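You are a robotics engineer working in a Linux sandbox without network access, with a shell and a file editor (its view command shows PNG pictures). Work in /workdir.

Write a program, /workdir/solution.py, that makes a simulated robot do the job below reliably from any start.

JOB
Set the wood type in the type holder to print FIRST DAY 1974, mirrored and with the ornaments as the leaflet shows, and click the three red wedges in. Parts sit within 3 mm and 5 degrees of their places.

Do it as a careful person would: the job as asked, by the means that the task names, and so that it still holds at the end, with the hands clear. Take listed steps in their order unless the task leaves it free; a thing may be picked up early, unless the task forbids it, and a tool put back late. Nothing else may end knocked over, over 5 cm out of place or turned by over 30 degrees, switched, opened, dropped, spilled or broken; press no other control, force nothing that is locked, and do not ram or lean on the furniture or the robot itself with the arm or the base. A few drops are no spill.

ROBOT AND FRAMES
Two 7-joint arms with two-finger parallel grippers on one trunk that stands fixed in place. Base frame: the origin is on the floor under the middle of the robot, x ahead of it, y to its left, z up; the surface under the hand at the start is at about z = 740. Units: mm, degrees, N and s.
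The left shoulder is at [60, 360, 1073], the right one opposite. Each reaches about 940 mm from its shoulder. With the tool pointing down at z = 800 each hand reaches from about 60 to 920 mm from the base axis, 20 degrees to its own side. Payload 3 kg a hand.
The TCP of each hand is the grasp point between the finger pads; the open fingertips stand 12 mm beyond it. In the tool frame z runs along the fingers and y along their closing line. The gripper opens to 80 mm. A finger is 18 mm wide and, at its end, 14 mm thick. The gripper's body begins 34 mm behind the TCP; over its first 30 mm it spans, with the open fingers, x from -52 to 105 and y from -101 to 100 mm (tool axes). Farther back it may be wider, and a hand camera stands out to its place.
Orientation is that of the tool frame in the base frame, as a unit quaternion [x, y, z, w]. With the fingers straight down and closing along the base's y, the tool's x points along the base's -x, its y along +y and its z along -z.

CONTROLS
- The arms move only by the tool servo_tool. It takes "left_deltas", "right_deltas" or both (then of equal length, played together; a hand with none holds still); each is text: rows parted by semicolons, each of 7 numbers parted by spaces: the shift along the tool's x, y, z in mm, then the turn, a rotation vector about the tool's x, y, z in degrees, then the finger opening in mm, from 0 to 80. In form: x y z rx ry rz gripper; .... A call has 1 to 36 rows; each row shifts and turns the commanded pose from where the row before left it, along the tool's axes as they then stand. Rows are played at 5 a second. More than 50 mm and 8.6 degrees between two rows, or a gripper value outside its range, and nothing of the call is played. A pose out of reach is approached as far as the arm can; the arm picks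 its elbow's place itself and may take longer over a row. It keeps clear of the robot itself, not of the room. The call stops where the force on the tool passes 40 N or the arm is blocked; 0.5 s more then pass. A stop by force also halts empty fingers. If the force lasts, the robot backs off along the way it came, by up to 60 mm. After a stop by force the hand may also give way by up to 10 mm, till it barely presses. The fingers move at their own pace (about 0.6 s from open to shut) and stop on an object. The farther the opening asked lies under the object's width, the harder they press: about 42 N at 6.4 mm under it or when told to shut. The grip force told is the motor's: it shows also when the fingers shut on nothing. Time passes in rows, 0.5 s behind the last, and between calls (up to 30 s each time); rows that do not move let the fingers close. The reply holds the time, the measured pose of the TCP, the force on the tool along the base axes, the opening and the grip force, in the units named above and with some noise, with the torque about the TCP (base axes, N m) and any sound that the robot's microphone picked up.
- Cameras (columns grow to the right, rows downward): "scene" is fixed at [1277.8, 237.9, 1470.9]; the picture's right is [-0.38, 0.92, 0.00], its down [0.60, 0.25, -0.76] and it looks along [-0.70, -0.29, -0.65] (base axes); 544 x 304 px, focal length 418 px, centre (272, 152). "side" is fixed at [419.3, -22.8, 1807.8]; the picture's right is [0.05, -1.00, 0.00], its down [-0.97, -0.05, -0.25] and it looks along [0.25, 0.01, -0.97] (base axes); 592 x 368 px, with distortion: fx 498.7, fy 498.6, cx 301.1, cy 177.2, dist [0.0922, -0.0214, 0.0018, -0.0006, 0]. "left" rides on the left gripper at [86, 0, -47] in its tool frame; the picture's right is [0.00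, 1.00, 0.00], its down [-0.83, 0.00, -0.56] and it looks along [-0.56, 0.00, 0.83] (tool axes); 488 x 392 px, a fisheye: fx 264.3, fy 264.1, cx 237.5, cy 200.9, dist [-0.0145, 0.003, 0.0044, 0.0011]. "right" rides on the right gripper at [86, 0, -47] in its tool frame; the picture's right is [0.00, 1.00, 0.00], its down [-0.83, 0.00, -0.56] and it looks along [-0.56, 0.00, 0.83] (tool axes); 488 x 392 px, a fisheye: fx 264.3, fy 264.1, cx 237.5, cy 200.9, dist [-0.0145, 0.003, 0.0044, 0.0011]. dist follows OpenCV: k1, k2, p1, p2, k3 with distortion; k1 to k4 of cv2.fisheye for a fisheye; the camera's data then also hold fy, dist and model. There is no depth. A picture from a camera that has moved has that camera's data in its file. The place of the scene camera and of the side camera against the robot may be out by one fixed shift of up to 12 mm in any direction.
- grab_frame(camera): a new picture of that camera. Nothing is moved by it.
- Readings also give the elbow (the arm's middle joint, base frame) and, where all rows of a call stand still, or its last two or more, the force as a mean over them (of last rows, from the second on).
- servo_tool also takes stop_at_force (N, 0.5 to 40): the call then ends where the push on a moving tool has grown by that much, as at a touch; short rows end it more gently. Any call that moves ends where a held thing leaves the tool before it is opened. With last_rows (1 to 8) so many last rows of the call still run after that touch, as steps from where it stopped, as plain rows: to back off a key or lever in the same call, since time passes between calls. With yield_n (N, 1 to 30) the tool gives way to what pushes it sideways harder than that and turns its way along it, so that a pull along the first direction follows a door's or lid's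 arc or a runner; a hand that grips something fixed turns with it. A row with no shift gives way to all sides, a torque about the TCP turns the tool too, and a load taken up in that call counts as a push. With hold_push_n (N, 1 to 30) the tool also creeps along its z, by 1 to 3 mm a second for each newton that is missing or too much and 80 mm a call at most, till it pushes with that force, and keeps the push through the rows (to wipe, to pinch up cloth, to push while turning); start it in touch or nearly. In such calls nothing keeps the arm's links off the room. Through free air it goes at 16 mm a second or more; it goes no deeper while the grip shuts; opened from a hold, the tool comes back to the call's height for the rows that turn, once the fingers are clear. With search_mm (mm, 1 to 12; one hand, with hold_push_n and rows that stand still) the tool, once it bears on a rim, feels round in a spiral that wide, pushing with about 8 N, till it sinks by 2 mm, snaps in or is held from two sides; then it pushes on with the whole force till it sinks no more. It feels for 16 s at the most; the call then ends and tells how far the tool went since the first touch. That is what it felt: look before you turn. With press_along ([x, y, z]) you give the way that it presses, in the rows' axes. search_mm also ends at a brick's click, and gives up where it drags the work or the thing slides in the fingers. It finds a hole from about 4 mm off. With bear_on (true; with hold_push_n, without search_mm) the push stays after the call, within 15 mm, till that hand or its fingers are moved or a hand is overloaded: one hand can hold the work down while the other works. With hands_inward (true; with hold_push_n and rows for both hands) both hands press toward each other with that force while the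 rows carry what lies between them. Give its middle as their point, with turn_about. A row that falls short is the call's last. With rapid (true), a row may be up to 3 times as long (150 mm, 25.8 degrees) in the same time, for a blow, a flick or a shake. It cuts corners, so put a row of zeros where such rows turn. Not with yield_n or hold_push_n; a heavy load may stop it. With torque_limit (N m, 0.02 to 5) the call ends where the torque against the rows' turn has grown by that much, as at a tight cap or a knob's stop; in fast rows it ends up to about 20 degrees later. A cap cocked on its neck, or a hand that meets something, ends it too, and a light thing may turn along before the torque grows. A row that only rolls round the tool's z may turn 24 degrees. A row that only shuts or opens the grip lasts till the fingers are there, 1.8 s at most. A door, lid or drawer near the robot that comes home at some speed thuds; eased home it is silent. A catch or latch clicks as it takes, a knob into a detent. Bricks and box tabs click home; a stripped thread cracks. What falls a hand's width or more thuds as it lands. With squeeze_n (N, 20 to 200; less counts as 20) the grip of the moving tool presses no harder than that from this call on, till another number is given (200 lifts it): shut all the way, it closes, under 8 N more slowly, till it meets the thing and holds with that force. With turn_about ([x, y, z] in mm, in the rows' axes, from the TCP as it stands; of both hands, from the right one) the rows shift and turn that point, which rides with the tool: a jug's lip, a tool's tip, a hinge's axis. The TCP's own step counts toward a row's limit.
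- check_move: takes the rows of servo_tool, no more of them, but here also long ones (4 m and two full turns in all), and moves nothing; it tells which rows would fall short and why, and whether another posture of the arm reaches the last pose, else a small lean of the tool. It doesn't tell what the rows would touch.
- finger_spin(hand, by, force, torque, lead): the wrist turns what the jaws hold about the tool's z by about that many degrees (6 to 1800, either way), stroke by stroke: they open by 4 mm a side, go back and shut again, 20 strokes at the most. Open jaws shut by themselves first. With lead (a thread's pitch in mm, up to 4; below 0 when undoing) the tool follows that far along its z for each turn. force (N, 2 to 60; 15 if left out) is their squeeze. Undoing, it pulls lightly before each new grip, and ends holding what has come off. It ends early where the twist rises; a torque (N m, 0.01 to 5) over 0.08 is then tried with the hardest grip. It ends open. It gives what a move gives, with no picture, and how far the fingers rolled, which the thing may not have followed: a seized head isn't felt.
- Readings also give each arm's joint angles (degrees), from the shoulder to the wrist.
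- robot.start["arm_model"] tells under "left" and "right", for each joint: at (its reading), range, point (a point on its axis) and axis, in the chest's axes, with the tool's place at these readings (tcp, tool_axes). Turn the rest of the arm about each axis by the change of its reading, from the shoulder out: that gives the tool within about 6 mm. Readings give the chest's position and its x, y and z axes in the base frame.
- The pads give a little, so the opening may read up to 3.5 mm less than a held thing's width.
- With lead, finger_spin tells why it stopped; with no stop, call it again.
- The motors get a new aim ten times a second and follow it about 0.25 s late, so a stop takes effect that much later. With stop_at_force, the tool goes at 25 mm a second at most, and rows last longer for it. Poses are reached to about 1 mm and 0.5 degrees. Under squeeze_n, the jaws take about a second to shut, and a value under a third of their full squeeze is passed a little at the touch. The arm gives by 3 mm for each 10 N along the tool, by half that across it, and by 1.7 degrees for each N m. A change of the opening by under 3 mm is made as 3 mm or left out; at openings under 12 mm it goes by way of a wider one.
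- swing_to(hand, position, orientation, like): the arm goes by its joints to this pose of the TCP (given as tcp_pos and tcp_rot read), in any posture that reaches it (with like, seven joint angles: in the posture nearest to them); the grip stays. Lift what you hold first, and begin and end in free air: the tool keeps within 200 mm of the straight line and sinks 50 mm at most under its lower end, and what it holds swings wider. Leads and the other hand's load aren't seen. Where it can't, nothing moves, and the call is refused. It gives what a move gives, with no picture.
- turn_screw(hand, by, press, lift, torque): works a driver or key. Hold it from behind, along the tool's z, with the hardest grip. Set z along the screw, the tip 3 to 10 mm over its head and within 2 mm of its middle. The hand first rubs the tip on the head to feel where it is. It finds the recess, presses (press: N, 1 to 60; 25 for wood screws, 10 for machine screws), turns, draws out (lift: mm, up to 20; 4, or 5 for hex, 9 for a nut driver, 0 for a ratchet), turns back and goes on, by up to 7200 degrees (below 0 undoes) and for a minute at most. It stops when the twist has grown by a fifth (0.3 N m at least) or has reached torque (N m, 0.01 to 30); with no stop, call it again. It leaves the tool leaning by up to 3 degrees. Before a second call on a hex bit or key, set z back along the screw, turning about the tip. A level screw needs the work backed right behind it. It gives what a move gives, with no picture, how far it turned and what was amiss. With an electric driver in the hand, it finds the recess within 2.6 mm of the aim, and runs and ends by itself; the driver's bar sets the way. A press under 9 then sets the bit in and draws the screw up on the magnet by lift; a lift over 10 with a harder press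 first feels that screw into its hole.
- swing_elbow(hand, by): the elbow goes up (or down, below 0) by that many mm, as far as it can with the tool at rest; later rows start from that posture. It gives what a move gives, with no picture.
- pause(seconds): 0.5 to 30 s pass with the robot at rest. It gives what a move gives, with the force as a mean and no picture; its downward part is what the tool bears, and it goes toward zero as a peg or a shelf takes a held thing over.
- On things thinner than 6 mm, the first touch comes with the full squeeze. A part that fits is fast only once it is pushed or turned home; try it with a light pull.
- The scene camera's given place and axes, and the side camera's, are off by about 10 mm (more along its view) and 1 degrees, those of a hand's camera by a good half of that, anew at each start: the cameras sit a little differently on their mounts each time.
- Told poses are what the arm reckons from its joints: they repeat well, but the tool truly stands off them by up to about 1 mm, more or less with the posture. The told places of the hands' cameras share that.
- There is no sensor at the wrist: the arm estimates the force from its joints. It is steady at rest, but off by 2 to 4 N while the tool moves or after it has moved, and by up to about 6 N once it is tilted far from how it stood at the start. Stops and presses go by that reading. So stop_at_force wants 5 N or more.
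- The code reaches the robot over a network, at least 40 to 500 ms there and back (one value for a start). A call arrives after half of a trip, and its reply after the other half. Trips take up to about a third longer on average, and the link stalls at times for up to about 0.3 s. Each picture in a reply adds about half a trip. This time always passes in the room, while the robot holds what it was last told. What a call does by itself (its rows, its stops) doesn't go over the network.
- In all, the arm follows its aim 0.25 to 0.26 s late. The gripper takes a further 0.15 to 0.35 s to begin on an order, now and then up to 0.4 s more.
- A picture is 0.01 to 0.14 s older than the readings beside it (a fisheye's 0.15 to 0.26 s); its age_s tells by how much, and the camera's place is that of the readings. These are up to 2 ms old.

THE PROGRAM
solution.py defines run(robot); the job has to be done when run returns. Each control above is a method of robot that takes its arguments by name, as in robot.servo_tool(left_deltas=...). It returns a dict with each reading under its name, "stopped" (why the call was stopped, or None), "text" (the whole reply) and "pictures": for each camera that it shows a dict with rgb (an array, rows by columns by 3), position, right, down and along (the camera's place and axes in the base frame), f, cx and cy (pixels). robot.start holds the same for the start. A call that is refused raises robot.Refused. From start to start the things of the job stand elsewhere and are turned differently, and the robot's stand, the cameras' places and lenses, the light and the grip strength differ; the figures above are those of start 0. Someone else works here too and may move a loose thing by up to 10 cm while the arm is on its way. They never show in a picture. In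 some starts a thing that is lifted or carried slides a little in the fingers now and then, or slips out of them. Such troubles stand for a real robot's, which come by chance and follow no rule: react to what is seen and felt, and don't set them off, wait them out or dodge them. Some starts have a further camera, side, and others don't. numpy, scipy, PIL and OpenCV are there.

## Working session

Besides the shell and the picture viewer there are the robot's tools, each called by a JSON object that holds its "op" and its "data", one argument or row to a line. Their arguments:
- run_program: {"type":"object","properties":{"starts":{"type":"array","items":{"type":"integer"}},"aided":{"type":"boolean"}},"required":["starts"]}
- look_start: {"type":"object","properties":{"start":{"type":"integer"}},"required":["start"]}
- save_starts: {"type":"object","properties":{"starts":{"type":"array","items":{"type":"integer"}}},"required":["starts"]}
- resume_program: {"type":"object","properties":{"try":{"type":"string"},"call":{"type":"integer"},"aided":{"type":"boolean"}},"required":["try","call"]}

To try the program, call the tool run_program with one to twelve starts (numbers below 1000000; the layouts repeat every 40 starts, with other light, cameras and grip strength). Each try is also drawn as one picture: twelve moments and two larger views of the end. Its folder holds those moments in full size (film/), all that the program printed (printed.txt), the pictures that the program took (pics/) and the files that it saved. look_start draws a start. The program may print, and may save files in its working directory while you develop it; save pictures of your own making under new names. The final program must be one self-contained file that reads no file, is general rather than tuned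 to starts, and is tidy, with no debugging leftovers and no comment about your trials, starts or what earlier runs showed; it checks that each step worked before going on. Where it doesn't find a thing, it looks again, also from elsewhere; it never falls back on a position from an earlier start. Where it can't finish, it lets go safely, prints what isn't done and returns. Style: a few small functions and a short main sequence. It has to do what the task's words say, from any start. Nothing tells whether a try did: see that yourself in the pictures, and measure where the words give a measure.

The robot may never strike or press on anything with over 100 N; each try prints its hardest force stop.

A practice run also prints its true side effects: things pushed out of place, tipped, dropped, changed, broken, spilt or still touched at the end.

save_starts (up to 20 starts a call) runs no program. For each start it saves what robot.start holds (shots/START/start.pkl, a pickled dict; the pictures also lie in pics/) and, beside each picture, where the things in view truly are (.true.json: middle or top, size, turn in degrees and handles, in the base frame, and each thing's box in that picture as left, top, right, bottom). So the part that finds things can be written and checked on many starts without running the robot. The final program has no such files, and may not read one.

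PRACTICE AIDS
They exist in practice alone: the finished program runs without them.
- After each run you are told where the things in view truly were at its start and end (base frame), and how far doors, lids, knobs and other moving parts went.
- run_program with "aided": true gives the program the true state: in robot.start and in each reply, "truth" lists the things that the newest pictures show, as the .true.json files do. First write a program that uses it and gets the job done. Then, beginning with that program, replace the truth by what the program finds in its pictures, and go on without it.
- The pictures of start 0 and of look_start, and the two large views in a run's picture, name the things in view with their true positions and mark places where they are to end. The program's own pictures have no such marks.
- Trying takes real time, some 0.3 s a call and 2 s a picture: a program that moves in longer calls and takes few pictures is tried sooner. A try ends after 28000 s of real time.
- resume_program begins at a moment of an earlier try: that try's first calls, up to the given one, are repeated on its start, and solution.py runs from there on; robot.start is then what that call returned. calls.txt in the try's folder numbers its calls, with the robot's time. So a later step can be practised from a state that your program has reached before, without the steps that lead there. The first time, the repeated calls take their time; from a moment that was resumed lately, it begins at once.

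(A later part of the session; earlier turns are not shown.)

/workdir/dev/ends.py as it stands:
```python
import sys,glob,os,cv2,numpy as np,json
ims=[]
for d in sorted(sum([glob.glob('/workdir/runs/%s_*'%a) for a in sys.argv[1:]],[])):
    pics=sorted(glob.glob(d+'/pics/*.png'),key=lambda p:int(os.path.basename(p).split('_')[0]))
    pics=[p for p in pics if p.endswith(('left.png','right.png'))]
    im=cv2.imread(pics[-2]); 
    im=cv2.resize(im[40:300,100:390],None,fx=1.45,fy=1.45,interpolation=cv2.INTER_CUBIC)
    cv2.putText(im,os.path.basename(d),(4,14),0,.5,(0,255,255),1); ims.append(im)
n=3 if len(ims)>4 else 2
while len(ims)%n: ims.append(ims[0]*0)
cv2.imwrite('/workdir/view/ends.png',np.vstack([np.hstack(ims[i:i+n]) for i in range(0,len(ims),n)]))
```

{"op": "run_program", "data": {
  "starts": [1065,1066,1067,1068,1069,1070,1071,1072,1073,1074,1075,1076]
}}

```text
start 1065: the program ran to its end; ended at 1140 s after 573 calls; force stops 0; side effects: none; picture: runs/056_start1065/film.png
truly, at the start (base frame, mm): type holder middle [551.0, 119.0, 751.0], turned 91.0 degrees; letter f type middle [747.0, -91.0, 752.0], turned 7.0 degrees; letter i type middle [709.0, 282.0, 752.0], turned 25.0 degrees; letter r type middle [638.0, 372.0, 752.0], turned 149.0 degrees; letter s type middle [664.0, -155.0, 752.0], turned -58.0 degrees; letter t type middle [653.0, 162.0, 752.0], turned 34.0 degrees; letter d type middle [523.0, -41.0, 752.0], turned 92.0 degrees; letter a type middle [822.0, -128.0, 752.0], turned 30.0 degrees; letter y type middle [604.0, 290.0, 752.0], turned -127.0 degrees; post horn type middle [516.0, -115.0, 752.0], turned 80.0 degrees; star type middle [566.0, 459.0, 752.0], turned -156.0 degrees; figure one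 type middle [711.0, -159.0, 752.0], turned -52.0 degrees; figure nine type middle [653.0, 490.0, 752.0], turned -110.0 degrees; figure seven type middle [645.0, 287.0, 752.0], turned -26.0 degrees; figure four type middle [744.0, 228.0, 752.0], turned 117.0 degrees; star type middle [604.0, 243.0, 752.0], turned -82.0 degrees
truly, at the end (base frame, mm): type holder middle [551.0, 119.0, 751.0], turned 91.0 degrees; letter f type middle [516.0, 176.0, 762.0], turned 91.0 degrees; letter i type middle [517.0, 165.0, 762.0], turned -89.0 degrees; letter r type middle [517.0, 152.0, 762.0], turned 91.0 degrees; letter s type middle [517.0, 138.0, 762.0], turned -89.0 degrees; letter t type middle [518.0, 123.0, 762.0], turned 91.0 degrees; letter d type middle [550.0, 183.0, 762.0], turned 91.0 degrees; letter a type middle [550.0, 167.0, 762.0], turned 91.0 degrees; letter y type middle [550.0, 150.0, 762.0], turned 91.0 degrees; post horn type middle [551.0, 125.0, 762.0], turned 91.0 degrees; star type middle [583.0, 186.0, 762.0], turned 92.0 degrees; figure one type middle [583.0, 173.0, 762.0], turned 92.0 degrees; figure nine type middle [584.0, 160.0, 762.0], turned 92.0 degrees; figure seven type middle [584.0, 146.0, 762.0], turned 92.0 degrees; figure four type middle [584.0, 131.0, 762.0], turned 92.0 degrees; star type middle [584.0, 114.0, 762.0], turned -89.0 degrees
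While setting the D: the D has slipped out of the fingers.
While setting the Y: the Y isn't as it was seen before.
While setting the star: stopped in row 10 (left hand): the held thing left the tool; the commanded pose is now the measured one.
The type is set and the three wedges have clicked in.

start 1066: the program ran to its end; ended at 1067 s after 529 calls; force stops 0; side effects: none; picture: runs/056_start1066/film.png
truly, at the start (base frame, mm): type holder middle [676.0, 112.0, 751.0], turned -88.0 degrees; letter f type middle [689.0, -103.0, 752.0], turned 105.0 degrees; letter i type middle [607.0, -72.0, 752.0], turned 15.0 degrees; letter r type middle [701.0, 279.0, 752.0], turned 128.0 degrees; letter s type middle [880.0, -194.0, 752.0], turned 158.0 degrees; letter t type middle [612.0, 294.0, 752.0], turned -104.0 degrees; letter d type middle [741.0, 268.0, 752.0], turned -86.0 degrees; letter a type middle [534.0, -186.0, 752.0], turned 47.0 degrees; letter y type middle [775.0, 328.0, 752.0], turned 122.0 degrees; post horn type middle [778.0, 57.0, 752.0], turned 27.0 degrees; star type middle [558.0, 392.0, 752.0], turned 20.0 degrees; figure one type middle [588.0, -109.0, 752.0], turned 134.0 degrees; figure nine type middle [492.0, 391.0, 752.0], turned -130.0 degrees; figure seven type middle [537.0, 142.0, 752.0], turned -107.0 degrees; figure four type middle [463.0, 181.0, 752.0], turned 56.0 degrees; star type middle [577.0, 176.0, 752.0], turned -64.0 degrees
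truly, at the end (base frame, mm): type holder middle [676.0, 112.0, 751.0], turned -88.0 degrees; letter f type middle [711.0, 55.0, 762.0], turned -87.0 degrees; letter i type middle [711.0, 67.0, 762.0], turned -88.0 degrees; letter r type middle [710.0, 80.0, 762.0], turned -88.0 degrees; letter s type middle [710.0, 94.0, 762.0], turned 92.0 degrees; letter t type middle [709.0, 109.0, 762.0], turned -88.0 degrees; letter d type middle [678.0, 48.0, 762.0], turned -88.0 degrees; letter a type middle [677.0, 65.0, 762.0], turned -88.0 degrees; letter y type middle [677.0, 81.0, 762.0], turned -88.0 degrees; post horn type middle [676.0, 106.0, 762.0], turned -88.0 degrees; star type middle [642.0, 116.0, 762.0], turned -88.0 degrees; figure one type middle [644.0, 58.0, 762.0], turned -88.0 degrees; figure nine type middle [643.0, 71.0, 762.0], turned -88.0 degrees; figure seven type middle [643.0, 85.0, 762.0], turned -88.0 degrees; figure four type middle [643.0, 100.0, 762.0], turned -88.0 degrees; star type middle [644.0, 44.0, 762.0], turned -88.0 degrees
While setting the S: the part's face can't be read from there.
While setting the Y: stopped in row 8 (left hand): the held thing left the tool; the commanded pose is now the measured one.
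The type is set and the three wedges have clicked in.

start 1067: the program ran to its end; ended at 1106 s after 599 calls; force stops 0; side effects: none; picture: runs/056_start1067/film.png
truly, at the start (base frame, mm): type holder middle [730.0, 140.0, 751.0], turned -88.0 degrees; letter f type middle [823.0, 103.0, 752.0], turned 58.0 degrees; letter i type middle [787.0, 298.0, 752.0], turned -79.0 degrees; letter r type middle [745.0, 478.0, 752.0], turned 128.0 degrees; letter s type middle [905.0, -226.0, 752.0], turned -103.0 degrees; letter t type middle [823.0, 195.0, 752.0], turned 39.0 degrees; letter d type middle [666.0, -39.0, 752.0], turned -117.0 degrees; letter a type middle [812.0, -131.0, 752.0], turned -116.0 degrees; letter y type middle [891.0, 409.0, 752.0], turned -110.0 degrees; post horn type middle [502.0, -39.0, 752.0], turned 2.0 degrees; star type middle [608.0, 224.0, 752.0], turned -76.0 degrees; figure one type middle [507.0, 63.0, 752.0], turned -140.0 degrees; figure nine type middle [439.0, 351.0, 752.0], turned -92.0 degrees; figure seven type middle [629.0, 87.0, 752.0], turned 16.0 degrees; figure four type middle [733.0, 338.0, 752.0], turned 173.0 degrees; star type middle [744.0, 262.0, 752.0], turned -137.0 degrees
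truly, at the end (base frame, mm): type holder middle [730.0, 140.0, 751.0], turned -88.0 degrees; letter f type middle [766.0, 83.0, 762.0], turned -88.0 degrees; letter i type middle [766.0, 95.0, 762.0], turned -88.0 degrees; letter r type middle [765.0, 107.0, 762.0], turned -88.0 degrees; letter s type middle [765.0, 122.0, 762.0], turned -88.0 degrees; letter t type middle [764.0, 137.0, 762.0], turned -88.0 degrees; letter d type middle [733.0, 76.0, 762.0], turned -88.0 degrees; letter a type middle [733.0, 93.0, 762.0], turned -88.0 degrees; letter y type middle [732.0, 110.0, 762.0], turned -88.0 degrees; post horn type middle [730.0, 134.0, 762.0], turned -88.0 degrees; star type middle [700.0, 72.0, 762.0], turned -88.0 degrees; figure one type middle [699.0, 86.0, 762.0], turned -88.0 degrees; figure nine type middle [699.0, 99.0, 762.0], turned -88.0 degrees; figure seven type middle [698.0, 113.0, 762.0], turned -88.0 degrees; figure four type middle [697.0, 128.0, 762.0], turned -88.0 degrees; star type middle [697.0, 144.0, 762.0], turned -88.0 degrees
The type is set and the three wedges have clicked in.

start 1068: the program ran to its end; ended at 1311 s after 556 calls; force stops 0; side effects: none; picture: runs/056_start1068/film.png
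truly, at the start (base frame, mm): type holder middle [575.0, 41.0, 751.0], turned -6.0 degrees; letter f type middle [600.0, -219.0, 752.0], turned -127.0 degrees; letter i type middle [524.0, 202.0, 752.0], turned -58.0 degrees; letter r type middle [619.0, 174.0, 752.0], turned 59.0 degrees; letter s type middle [794.0, -31.0, 752.0], turned 16.0 degrees; letter t type middle [790.0, 59.0, 752.0], turned 106.0 degrees; letter d type middle [617.0, -72.0, 752.0], turned 128.0 degrees; letter a type middle [715.0, 34.0, 752.0], turned -87.0 degrees; letter y type middle [746.0, 190.0, 752.0], turned 124.0 degrees; post horn type middle [692.0, -153.0, 752.0], turned 7.0 degrees; star type middle [669.0, 273.0, 752.0], turned -88.0 degrees; figure one type middle [566.0, 221.0, 752.0], turned 15.0 degrees; figure nine type middle [592.0, 332.0, 752.0], turned 76.0 degrees; figure seven type middle [805.0, 209.0, 752.0], turned -145.0 degrees; figure four type middle [929.0, 410.0, 752.0], turned 98.0 degrees; star type middle [693.0, 195.0, 752.0], turned -69.0 degrees
truly, at the end (base frame, mm): type holder middle [575.0, 41.0, 751.0], turned -6.0 degrees; letter f type middle [636.0, 68.0, 762.0], turned -6.0 degrees; letter i type middle [625.0, 69.0, 762.0], turned -6.0 degrees; letter r type middle [612.0, 71.0, 762.0], turned -6.0 degrees; letter s type middle [598.0, 72.0, 762.0], turned -6.0 degrees; letter t type middle [583.0, 74.0, 762.0], turned -6.0 degrees; letter d type middle [639.0, 34.0, 762.0], turned -6.0 degrees; letter a type middle [622.0, 36.0, 762.0], turned -6.0 degrees; letter y type middle [605.0, 38.0, 762.0], turned -6.0 degrees; post horn type middle [581.0, 40.0, 762.0], turned -6.0 degrees; star type middle [567.0, 8.0, 762.0],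 turned -6.0 degrees; figure one type middle [624.0, 3.0, 762.0], turned -6.0 degrees; figure nine type middle [611.0, 4.0, 762.0], turned -6.0 degrees; figure seven type middle [597.0, 5.0, 762.0], turned -6.0 degrees; figure four type middle [583.0, 7.0, 762.0], turned -6.0 degrees; star type middle [638.0, 1.0, 762.0], turned -6.0 degrees
While setting the 7: the part's face can't be read from there.
The type is set and the three wedges have clicked in.

start 1069: the program ran to its end; ended at 966 s after 520 calls; force stops 0; side effects: none; picture: runs/056_start1069/film.png
truly, at the start (base frame, mm): type holder middle [574.0, 2.0, 751.0], turned 169.0 degrees; letter f type middle [575.0, -190.0, 752.0], turned -71.0 degrees; letter i type middle [776.0, 46.0, 752.0], turned 117.0 degrees; letter r type middle [668.0, 236.0, 752.0], turned 97.0 degrees; letter s type middle [776.0, -243.0, 752.0], turned -55.0 degrees; letter t type middle [714.0, 110.0, 752.0], turned 80.0 degrees; letter d type middle [753.0, -93.0, 752.0], turned 168.0 degrees; letter a type middle [824.0, 88.0, 752.0], turned -71.0 degrees; letter y type middle [749.0, 233.0, 752.0], turned -30.0 degrees; post horn type middle [702.0, -156.0, 752.0], turned -83.0 degrees; star type middle [647.0, 403.0, 752.0], turned 127.0 degrees; figure one type middle [648.0, -189.0, 752.0], turned 50.0 degrees; figure nine type middle [789.0, 386.0, 752.0], turned 150.0 degrees; figure seven type middle [590.0, 109.0, 752.0], turned -30.0 degrees; figure four type middle [817.0, 336.0, 752.0], turned -165.0 degrees; star type middle [687.0, 171.0, 752.0], turned 169.0 degrees
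truly, at the end (base frame, mm): type holder middle [574.0, 1.0, 751.0], turned 169.0 degrees; letter f type middle [512.0, -20.0, 762.0], turned 170.0 degrees; letter i type middle [523.0, -23.0, 762.0], turned 170.0 degrees; letter r type middle [535.0, -25.0, 762.0], turned 170.0 degrees; letter s type middle [550.0, -28.0, 762.0], turned 170.0 degrees; letter t type middle [564.0, -31.0, 762.0], turned 170.0 degrees; letter d type middle [511.0, 13.0, 762.0], turned 169.0 degrees; letter a type middle [528.0, 10.0, 762.0], turned 170.0 degrees; letter y type middle [544.0, 7.0, 762.0], turned 170.0 degrees; post horn type middle [569.0, 2.0, 762.0], turned 170.0 degrees; star type middle [515.0, 47.0, 762.0], turned 169.0 degrees; figure one type middle [529.0, 44.0, 762.0], turned 168.0 degrees; figure nine type middle [541.0, 42.0, 762.0], turned 168.0 degrees; figure seven type middle [555.0, 39.0, 762.0], turned 168.0 degrees; figure four type middle [571.0, 36.0, 762.0], turned 169.0 degrees; star type middle [586.0, 34.0, 762.0], turned 170.0 degrees
While setting the star: the star isn't as it was seen before.
The type is set and the three wedges have clicked in.

start 1070: the program ran to its end; ended at 909 s after 486 calls; force stops 0; side effects: none; picture: runs/056_start1070/film.png
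truly, at the start (base frame, mm): type holder middle [669.0, 5.0, 751.0], turned -91.0 degrees; letter f type middle [773.0, -163.0, 752.0], turned 142.0 degrees; letter i type middle [626.0, -183.0, 752.0], turned -63.0 degrees; letter r type middle [819.0, 299.0, 752.0], turned 57.0 degrees; letter s type middle [718.0, -322.0, 752.0], turned 7.0 degrees; letter t type middle [650.0, -270.0, 752.0], turned -24.0 degrees; letter d type middle [661.0, -127.0, 752.0], turned -90.0 degrees; letter a type middle [723.0, -122.0, 752.0], turned 24.0 degrees; letter y type middle [760.0, 21.0, 752.0], turned 4.0 degrees; post horn type middle [583.0, 157.0, 752.0], turned -157.0 degrees; star type middle [548.0, 290.0, 752.0], turned -81.0 degrees; figure one type middle [605.0, -141.0, 752.0], turned 72.0 degrees; figure nine type middle [712.0, 231.0, 752.0], turned 173.0 degrees; figure seven type middle [563.0, 10.0, 752.0], turned -86.0 degrees; figure four type middle [520.0, 186.0, 752.0], turned 48.0 degrees; star type middle [700.0, 150.0, 752.0], turned -65.0 degrees
truly, at the end (base frame, mm): type holder middle [669.0, 5.0, 751.0], turned -91.0 degrees; letter f type middle [701.0, -54.0, 762.0], turned -91.0 degrees; letter i type middle [701.0, -42.0, 762.0], turned -91.0 degrees; letter r type middle [701.0, -30.0, 762.0], turned -91.0 degrees; letter s type middle [702.0, -15.0, 762.0], turned 89.0 degrees; letter t type middle [703.0, 0.0, 762.0], turned -91.0 degrees; letter d type middle [668.0, -59.0, 762.0], turned -91.0 degrees; letter a type middle [668.0, -42.0, 762.0], turned -91.0 degrees; letter y type middle [668.0, -26.0, 762.0], turned -91.0 degrees; post horn type middle [669.0, -1.0, 762.0], turned -91.0 degrees; star type middle [634.0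, -60.0, 762.0], turned -91.0 degrees; figure one type middle [634.0, -46.0, 762.0], turned -91.0 degrees; figure nine type middle [635.0, -34.0, 762.0], turned -91.0 degrees; figure seven type middle [635.0, -20.0, 762.0], turned -91.0 degrees; figure four type middle [636.0, -5.0, 762.0], turned -91.0 degrees; star type middle [636.0, 11.0, 762.0], turned -91.0 degrees
The type is set and the three wedges have clicked in.

start 1071: the program ran to its end; ended at 1046 s after 559 calls; force stops 0; side effects: none; picture: runs/056_start1071/film.png
truly, at the start (base frame, mm): type holder middle [665.0, 101.0, 751.0], turned -93.0 degrees; letter f type middle [550.0, 95.0, 752.0], turned -77.0 degrees; letter i type middle [668.0, 316.0, 752.0], turned 178.0 degrees; letter r type middle [566.0, 258.0, 752.0], turned -43.0 degrees; letter s type middle [637.0, -182.0, 752.0], turned -93.0 degrees; letter t type middle [690.0, 255.0, 752.0], turned -17.0 degrees; letter d type middle [675.0, -134.0, 752.0], turned 127.0 degrees; letter a type middle [496.0, -275.0, 752.0], turned 70.0 degrees; letter y type middle [732.0, 243.0, 752.0], turned 100.0 degrees; post horn type middle [486.0, 97.0, 752.0], turned -93.0 degrees; star type middle [627.0, 364.0, 752.0], turned 151.0 degrees; figure one type middle [740.0, -114.0, 752.0], turned -11.0 degrees; figure nine type middle [715.0, 299.0, 752.0], turned -160.0 degrees; figure seven type middle [551.0, 185.0, 752.0], turned 97.0 degrees; figure four type middle [525.0, 226.0, 752.0], turned -90.0 degrees; star type middle [759.0, 146.0, 752.0], turned -70.0 degrees
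truly, at the end (base frame, mm): type holder middle [665.0, 101.0, 751.0], turned -93.0 degrees; letter f type middle [696.0, 42.0, 762.0], turned -93.0 degrees; letter i type middle [696.0, 53.0, 762.0], turned 87.0 degrees; letter r type middle [697.0, 66.0, 762.0], turned -93.0 degrees; letter s type middle [698.0, 81.0, 762.0], turned -93.0 degrees; letter t type middle [699.0, 96.0, 762.0], turned -93.0 degrees; letter d type middle [662.0, 38.0, 762.0], turned -92.0 degrees; letter a type middle [663.0, 55.0, 762.0], turned -93.0 degrees; letter y type middle [664.0, 71.0, 762.0], turned -93.0 degrees; post horn type middle [665.0, 96.0, 762.0], turned -93.0 degrees; star type middle [632.0, 109.0, 762.0], turned 87.0 degrees; figure one type middle [629.0, 50.0, 762.0], turned -93.0 degrees; figure nine type middle [630.0, 63.0, 762.0], turned -93.0 degrees; figure seven type middle [630.0, 77.0, 762.0], turned -93.0 degrees; figure four type middle [632.0, 93.0, 762.0], turned -93.0 degrees; star type middle [628.0, 37.0, 762.0], turned -93.0 degrees
While setting the waves: the arm falls short.
While setting the waves: the arm falls short.
While setting the waves: the waves isn't as it was seen before.
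The type is set and the three wedges have clicked in.

start 1072: the program ran to its end; ended at 969 s after 545 calls; force stops 0; side effects: none; picture: runs/056_start1072/film.png
truly, at the start (base frame, mm): type holder middle [675.0, 190.0, 751.0], turned -90.0 degrees; letter f type middle [558.0, -41.0, 752.0], turned 51.0 degrees; letter i type middle [820.0, 540.0, 752.0], turned 150.0 degrees; letter r type middle [895.0, 440.0, 752.0], turned -132.0 degrees; letter s type middle [774.0, 119.0, 752.0], turned -109.0 degrees; letter t type middle [559.0, 176.0, 752.0], turned 122.0 degrees; letter d type middle [762.0, 81.0, 752.0], turned -24.0 degrees; letter a type middle [722.0, 5.0, 752.0], turned 129.0 degrees; letter y type middle [534.0, 232.0, 752.0], turned -170.0 degrees; post horn type middle [612.0, -58.0, 752.0], turned -102.0 degrees; star type middle [729.0, 375.0, 752.0], turned -71.0 degrees; figure one type middle [709.0, -65.0, 752.0], turned -153.0 degrees; figure nine type middle [562.0, 541.0, 752.0], turned 17.0 degrees; figure seven type middle [685.0, 417.0, 752.0], turned 153.0 degrees; figure four type middle [455.0, 375.0, 752.0], turned -74.0 degrees; star type middle [655.0, 365.0, 752.0], turned -72.0 degrees
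truly, at the end (base frame, mm): type holder middle [675.0, 190.0, 751.0], turned -90.0 degrees; letter f type middle [709.0, 132.0, 762.0], turned -90.0 degrees; letter i type middle [708.0, 144.0, 762.0], turned 90.0 degrees; letter r type middle [708.0, 156.0, 762.0], turned -90.0 degrees; letter s type middle [708.0, 171.0, 762.0], turned 90.0 degrees; letter t type middle [708.0, 186.0, 762.0], turned -90.0 degrees; letter d type middle [675.0, 127.0, 762.0], turned -90.0 degrees; letter a type middle [675.0, 143.0, 762.0], turned -90.0 degrees; letter y type middle [675.0, 160.0, 762.0], turned -90.0 degrees; post horn type middle [675.0, 185.0, 762.0], turned -90.0 degrees; star type middle [642.0, 196.0, 762.0], turned -91.0 degrees; figure one type middle [641.0, 138.0, 762.0], turned -90.0 degrees; figure nine type middle [641.0, 150.0, 762.0], turned -90.0 degrees; figure seven type middle [641.0, 165.0, 762.0], turned -91.0 degrees; figure four type middle [641.0, 180.0, 762.0], turned -91.0 degrees; star type middle [642.0, 124.0, 762.0], turned -90.0 degrees
While setting the R: the part's face can't be read from there.
The type is set and the three wedges have clicked in.

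start 1073: the program ran to its end; ended at 982 s after 510 calls; force stops 0; side effects: none; picture: runs/056_start1073/film.png
truly, at the start (base frame, mm): type holder middle [549.0, 124.0, 751.0], turned 11.0 degrees; letter f type middle [730.0, 46.0, 752.0], turned 29.0 degrees; letter i type middle [646.0, -31.0, 752.0], turned 79.0 degrees; letter r type middle [774.0, 266.0, 752.0], turned 8.0 degrees; letter s type middle [786.0, -188.0, 752.0], turned -72.0 degrees; letter t type middle [751.0, 351.0, 752.0], turned 151.0 degrees; letter d type middle [742.0, 202.0, 752.0], turned 121.0 degrees; letter a type middle [885.0, -112.0, 752.0], turned 148.0 degrees; letter y type middle [827.0, 217.0, 752.0], turned -163.0 degrees; post horn type middle [781.0, 3.0, 752.0], turned 59.0 degrees; star type middle [725.0, 312.0, 752.0], turned -81.0 degrees; figure one type middle [720.0, -152.0, 752.0], turned -43.0 degrees; figure nine type middle [888.0, 442.0, 752.0], turned 93.0 degrees; figure seven type middle [685.0, 301.0, 752.0], turned 15.0 degrees; figure four type middle [526.0, 411.0, 752.0], turned 19.0 degrees; star type middle [769.0, 151.0, 752.0], turned 152.0 degrees
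truly, at the end (base frame, mm): type holder middle [549.0, 124.0, 751.0], turned 11.0 degrees; letter f type middle [600.0, 167.0, 762.0], turned 10.0 degrees; letter i type middle [589.0, 165.0, 762.0], turned 10.0 degrees; letter r type middle [576.0, 163.0, 762.0], turned 10.0 degrees; letter s type middle [562.0, 160.0, 762.0], turned -170.0 degrees; letter t type middle [547.0, 157.0, 762.0], turned 10.0 degrees; letter d type middle [612.0, 135.0, 762.0], turned 11.0 degrees; letter a type middle [596.0, 132.0, 762.0], turned 10.0 degrees; letter y type middle [579.0, 130.0, 762.0], turned 10.0 degrees; post horn type middle [555.0, 125.0, 762.0], turned 10.0 degrees; star type middle [621.0, 103.0, 762.0], turned 11.0 degrees; figure one type middle [607.0, 100.0, 762.0], turned 11.0 degrees; figure nine type middle [595.0, 98.0, 762.0], turned 11.0 degrees; figure seven type middle [581.0, 95.0, 762.0], turned 11.0 degrees; figure four type middle [566.0, 93.0, 762.0], turned 10.0 degrees; star type middle [550.0, 90.0, 762.0], turned -169.0 degrees
While setting the A: the part's face can't be read from there.
The type is set and the three wedges have clicked in.

start 1074: the program ran to its end; ended at 1008 s after 543 calls; force stops 0; side effects: none; picture: runs/056_start1074/film.png
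truly, at the start (base frame, mm): type holder middle [694.0, 22.0, 751.0], turned -90.0 degrees; letter f type middle [719.0, 187.0, 752.0], turned 130.0 degrees; letter i type middle [806.0, 43.0, 752.0], turned 51.0 degrees; letter r type middle [528.0, 207.0, 752.0], turned 78.0 degrees; letter s type middle [623.0, -176.0, 752.0], turned 32.0 degrees; letter t type middle [509.0, -67.0, 752.0], turned -13.0 degrees; letter d type middle [521.0, -251.0, 752.0], turned -81.0 degrees; letter a type middle [643.0, -346.0, 752.0], turned 110.0 degrees; letter y type middle [619.0, 218.0, 752.0], turned 40.0 degrees; post horn type middle [714.0, -212.0, 752.0], turned -95.0 degrees; star type middle [499.0, 255.0, 752.0], turned -52.0 degrees; figure one type middle [771.0, -95.0, 752.0], turned 166.0 degrees; figure nine type middle [736.0, 327.0, 752.0], turned 46.0 degrees; figure seven type middle [758.0, 141.0, 752.0], turned -6.0 degrees; figure four type middle [786.0, 238.0, 752.0], turned -102.0 degrees; star type middle [550.0, 164.0, 752.0], turned -56.0 degrees
truly, at the end (base frame, mm): type holder middle [694.0, 22.0, 751.0], turned -90.0 degrees; letter f type middle [727.0, -36.0, 762.0], turned -90.0 degrees; letter i type middle [727.0, -24.0, 762.0], turned 90.0 degrees; letter r type middle [727.0, -12.0, 762.0], turned -90.0 degrees; letter s type middle [727.0, 3.0, 762.0], turned 90.0 degrees; letter t type middle [727.0, 18.0, 762.0], turned -90.0 degrees; letter d type middle [693.0, -42.0, 762.0], turned -90.0 degrees; letter a type middle [693.0, -25.0, 762.0], turned -90.0 degrees; letter y type middle [694.0, -8.0, 762.0], turned -90.0 degrees; post horn type middle [694.0, 16.0, 762.0], turned -90.0 degrees; star type middle [660.0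, 28.0, 762.0], turned -90.0 degrees; figure one type middle [660.0, -30.0, 762.0], turned -90.0 degrees; figure nine type middle [660.0, -18.0, 762.0], turned -90.0 degrees; figure seven type middle [660.0, -4.0, 762.0], turned -90.0 degrees; figure four type middle [661.0, 12.0, 762.0], turned -90.0 degrees; star type middle [660.0, -44.0, 762.0], turned -90.0 degrees
While setting the D: the D isn't as it was seen before.
The type is set and the three wedges have clicked in.

start 1075: the program ran to its end; ended at 1119 s after 574 calls; force stops 0; side effects: none; picture: runs/056_start1075/film.png
truly, at the start (base frame, mm): type holder middle [659.0, -10.0, 751.0], turned -90.0 degrees; letter f type middle [462.0, -11.0, 752.0], turned -148.0 degrees; letter i type middle [506.0, -4.0, 752.0], turned 159.0 degrees; letter r type middle [472.0, 302.0, 752.0], turned -83.0 degrees; letter s type middle [635.0, -312.0, 752.0], turned -152.0 degrees; letter t type middle [593.0, -176.0, 752.0], turned -8.0 degrees; letter d type middle [529.0, 43.0, 752.0], turned 37.0 degrees; letter a type middle [548.0, -238.0, 752.0], turned 162.0 degrees; letter y type middle [723.0, 197.0, 752.0], turned -47.0 degrees; post horn type middle [643.0, -264.0, 752.0], turned -162.0 degrees; star type middle [627.0, 218.0, 752.0], turned 86.0 degrees; figure one type middle [614.0, -137.0, 752.0], turned -75.0 degrees; figure nine type middle [714.0, 366.0, 752.0], turned -85.0 degrees; figure seven type middle [772.0, 27.0, 752.0], turned -150.0 degrees; figure four type middle [762.0, 303.0, 752.0], turned 142.0 degrees; star type middle [653.0, 180.0, 752.0], turned 11.0 degrees
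truly, at the end (base frame, mm): type holder middle [659.0, -10.0, 751.0], turned -90.0 degrees; letter f type middle [692.0, -68.0, 762.0], turned -90.0 degrees; letter i type middle [692.0, -56.0, 762.0], turned 90.0 degrees; letter r type middle [692.0, -44.0, 762.0], turned -90.0 degrees; letter s type middle [692.0, -29.0, 762.0], turned -90.0 degrees; letter t type middle [692.0, -14.0, 762.0], turned -90.0 degrees; letter d type middle [659.0, -74.0, 762.0], turned -90.0 degrees; letter a type middle [659.0, -57.0, 762.0], turned -90.0 degrees; letter y type middle [659.0, -40.0, 762.0], turned -90.0 degrees; post horn type middle [659.0, -16.0, 762.0], turned -90.0 degrees; star type middle [626.0, -76.0, 762.0], turned 90.0 degrees; figure one type middle [625.0, -63.0, 762.0], turned -90.0 degrees; figure nine type middle [625.0, -50.0, 762.0], turned -90.0 degrees; figure seven type middle [625.0, -36.0, 762.0], turned -90.0 degrees; figure four type middle [625.0, -20.0, 762.0], turned -90.0 degrees; star type middle [625.0, -4.0, 762.0], turned -90.0 degrees
While setting the R: the arm falls short.
While setting the R: the arm falls short.
While setting the waves: stopped in row 3 (right hand): the held thing left the tool; the commanded pose is now the measured one.
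While setting the wedge: the wedge has slipped out of the fingers.
The type is set and the three wedges have clicked in.

start 1076: the program ran to its end; ended at 1142 s after 628 calls; force stops 0; side effects: none; picture: runs/056_start1076/film.png
truly, at the start (base frame, mm): type holder middle [756.0, 118.0, 751.0], turned -87.0 degrees; letter f type middle [642.0, 29.0, 752.0], turned -47.0 degrees; letter i type middle [790.0, 244.0, 752.0], turned -118.0 degrees; letter r type middle [595.0, 418.0, 752.0], turned 136.0 degrees; letter s type middle [624.0, 208.0, 752.0], turned 148.0 degrees; letter t type middle [659.0, 139.0, 752.0], turned 92.0 degrees; letter d type middle [693.0, -149.0, 752.0], turned -11.0 degrees; letter a type middle [848.0, -27.0, 752.0], turned -152.0 degrees; letter y type middle [889.0, 397.0, 752.0], turned -13.0 degrees; post horn type middle [532.0, 90.0, 752.0], turned 156.0 degrees; star type middle [817.0, 503.0, 752.0], turned 32.0 degrees; figure one type middle [692.0, 240.0, 752.0], turned -99.0 degrees; figure nine type middle [599.0, 324.0, 752.0], turned 89.0 degrees; figure seven type middle [855.0, 162.0, 752.0], turned 55.0 degrees; figure four type middle [639.0, 278.0, 752.0], turned -129.0 degrees; star type middle [848.0, 307.0, 752.0], turned -124.0 degrees
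truly, at the end (base frame, mm): type holder middle [756.0, 118.0, 751.0], turned -87.0 degrees; letter f type middle [793.0, 62.0, 762.0], turned -87.0 degrees; letter i type middle [792.0, 74.0, 762.0], turned -87.0 degrees; letter r type middle [791.0, 86.0, 762.0], turned -86.0 degrees; letter s type middle [790.0, 101.0, 762.0], turned 94.0 degrees; letter t type middle [790.0, 116.0, 762.0], turned -86.0 degrees; letter d type middle [760.0, 54.0, 762.0], turned -87.0 degrees; letter a type middle [759.0, 71.0, 762.0], turned -87.0 degrees; letter y type middle [758.0, 88.0, 762.0], turned -87.0 degrees; post horn type middle [757.0, 112.0, 762.0], turned -87.0 degrees; star type middle [726.0, 49.0, 762.0], turned -87.0 degrees; figure one type middle [726.0, 63.0, 762.0], turned -87.0 degrees; figure nine type middle [725.0, 76.0, 762.0], turned -87.0 degrees; figure seven type middle [724.0, 90.0, 762.0], turned -87.0 degrees; figure four type middle [723.0, 105.0, 762.0], turned -86.0 degrees; star type middle [722.0, 122.0, 762.0], turned -87.0 degrees
While setting the wedge: the wedge isn't as it was seen before.
The type is set and the three wedges have clicked in.
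```

```bash
cd /workdir/dev; python ends.py 056; cat measure.py | head -30; python measure.py <<'EOF'
1065: 551 119 91; 516 176 91; 517 165 -89; 517 152 91; 517 138 -89; 518 123 91; 550 183 91; 550 167 91; 550 150 91; 551 125 91; 583 186 92; 583 173 92; 584 160 92; 584 146 92; 584 131 92; 584 114 -89
1066: 676 112 -88; 711 55 -87; 711 67 -88; 710 80 -88; 710 94 92; 709 109 -88; 678 48 -88; 677 65 -88; 677 81 -88; 676 106 -88; 642 116 -88; 644 58 -88; 643 71 -88; 643 85 -88; 643 100 -88; 644 44 -88
1067: 730 140 -88; 766 83 -88; 766 95 -88; 765 107 -88; 765 122 -88; 764 137 -88; 733 76 -88; 733 93 -88; 732 110 -88; 730 134 -88; 700 72 -88; 699 86 -88; 699 99 -88; 698 113 -88; 697 128 -88; 697 144 -88
1068: 575 41 -6; 636 68 -6; 625 69 -6; 612 71 -6; 598 72 -6; 583 74 -6; 639 34 -6; 622 36 -6; 605 38 -6; 581 40 -6; 567 8 -6; 624 3 -6; 611 4 -6; 597 5 -6; 583 7 -6; 638 1 -6
1069: 574 1 169; 512 -20 170; 523 -23 170; 535 -25 170; 550 -28 170; 564 -31 170; 511 13 169; 528 10 170; 544 7 170; 569 2 170; 515 47 169; 529 44 168; 541 42 168; 555 39 168; 571 36 169; 586 34 170
1070: 669 5 -91; 701 -54 -91; 701 -42 -91; 701 -30 -91; 702 -15 89; 703 0 -91; 668 -59 -91; 668 -42 -91; 668 -26 -91; 669 -1 -91; 634 -60 -91; 634 -46 -91; 635 -34 -91; 635 -20 -91; 636 -5 -91; 636 11 -91
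1071: 665 101 -93; 696 42 -93; 696 53 87; 697 66 -93; 698 81 -93; 699 96 -93; 662 38 -92; 663 55 -93; 664 71 -93; 665 96 -93; 632 109 87; 629 50 -93; 630 63 -93; 630 77 -93; 632 93 -93; 628 37 -93
1072: 675 190 -90; 709 132 -90; 708 144 90; 708 156 -90; 708 171 90; 708 186 -90; 675 127 -90; 675 143 -90; 675 160 -90; 675 185 -90; 642 196 -91; 641 138 -90; 641 150 -90; 641 165 -91; 641 180 -91; 642 124 -90
1073: 549 124 11; 600 167 10; 589 165 10; 576 163 10; 562 160 -170; 547 157 10; 612 135 11; 596 132 10; 579 130 10; 555 125 10; 621 103 11; 607 100 11; 595 98 11; 581 95 11; 566 93 10; 550 90 -169
1074: 694 22 -90; 727 -36 -90; 727 -24 90; 727 -12 -90; 727 3 90; 727 18 -90; 693 -42 -90; 693 -25 -90; 694 -8 -90; 694 16 -90; 660 28 -90; 660 -30 -90; 660 -18 -90; 660 -4 -90; 661 12 -90; 660 -44 -90
1075: 659 -10 -90; 692 -68 -90; 692 -56 90; 692 -44 -90; 692 -29 -90; 692 -14 -90; 659 -74 -90; 659 -57 -90; 659 -40 -90; 659 -16 -90; 626 -76 90; 625 -63 -90; 625 -50 -90; 625 -36 -90; 625 -20 -90; 625 -4 -90
1076: 756 118 -87; 793 62 -87; 792 74 -87; 791 86 -86; 790 101 94; 790 116 -86; 760 54 -87; 759 71 -87; 758 88 -87; 757 112 -87; 726 49 -87; 726 63 -87; 725 76 -87; 724 90 -87; 723 105 -86; 722 122 -87
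EOF
cmp /workdir/solution.py final_056.py && cmp /workdir/solution.py /workdir/runs/056_start1076/solution.py && echo same; cat /workdir/runs/056_*/printed.txt | grep -c 'slipped out\|left the tool'
```

```text
"""Reads 'start: holder x y yaw; x y yaw; ...' lines (true end places) and prints the largest misses."""
import sys, importlib.util, numpy as np
spec = importlib.util.spec_from_file_location("s", "/workdir/solution.py"); s = importlib.util.module_from_spec(spec); spec.loader.exec_module(s)
kinds = ["F","I","R","S","T","D","A","Y","horn","star","1","9","7","4","star"]
for line in sys.stdin:
    name, rest = line.split(":")
    rows = [list(map(float, r.split())) for r in rest.split(";")]
    holder = s.upright(rows[0][0], rows[0][1], s.RIM, rows[0][2])
    worst, turn = 0, 0
    for kind, (x, y, yaw) in zip(kinds, rows[1:]):
        worst = max(worst, min(s.apart((holder @ p.pose)[:3, 3], (x, y)) for p in s.places() if p.kind == kind))
        turn = max(turn, abs(s.wrapped(yaw - rows[0][2], 180 if kind in s.SAME_BOTH_WAYS else 360)))
    print(name, len(rows) - 1, f"{worst:.1f} mm {turn:.0f} deg")
1065 15 1.9 mm 1 deg
1066 15 1.7 mm 1 deg
1067 15 1.7 mm 0 deg
1068 15 2.3 mm 0 deg
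1069 15 1.8 mm 1 deg
1070 15 1.5 mm 0 deg
1071 15 0.9 mm 1 deg
1072 15 1.0 mm 1 deg
1073 15 1.5 mm 1 deg
1074 15 1.4 mm 0 deg
1075 15 1.4 mm 0 deg
1076 15 1.7 mm 1 deg
same
5
```

View /workdir/view/ends.png

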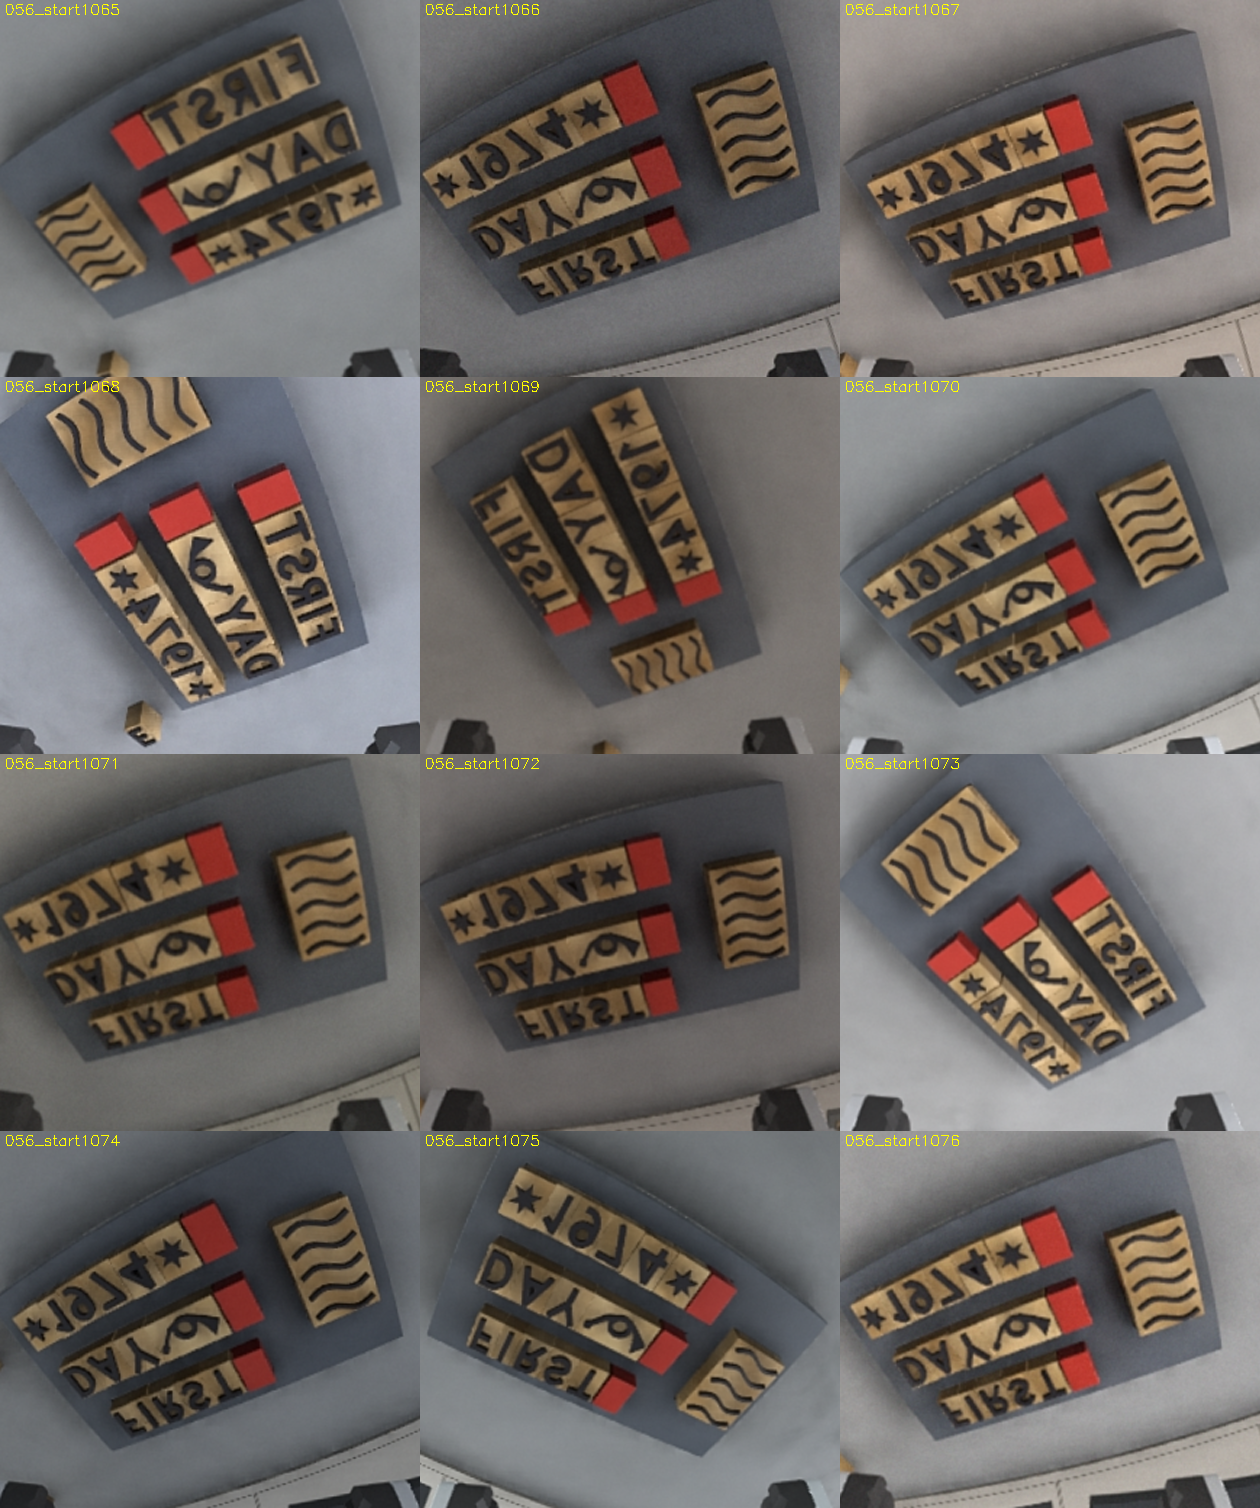

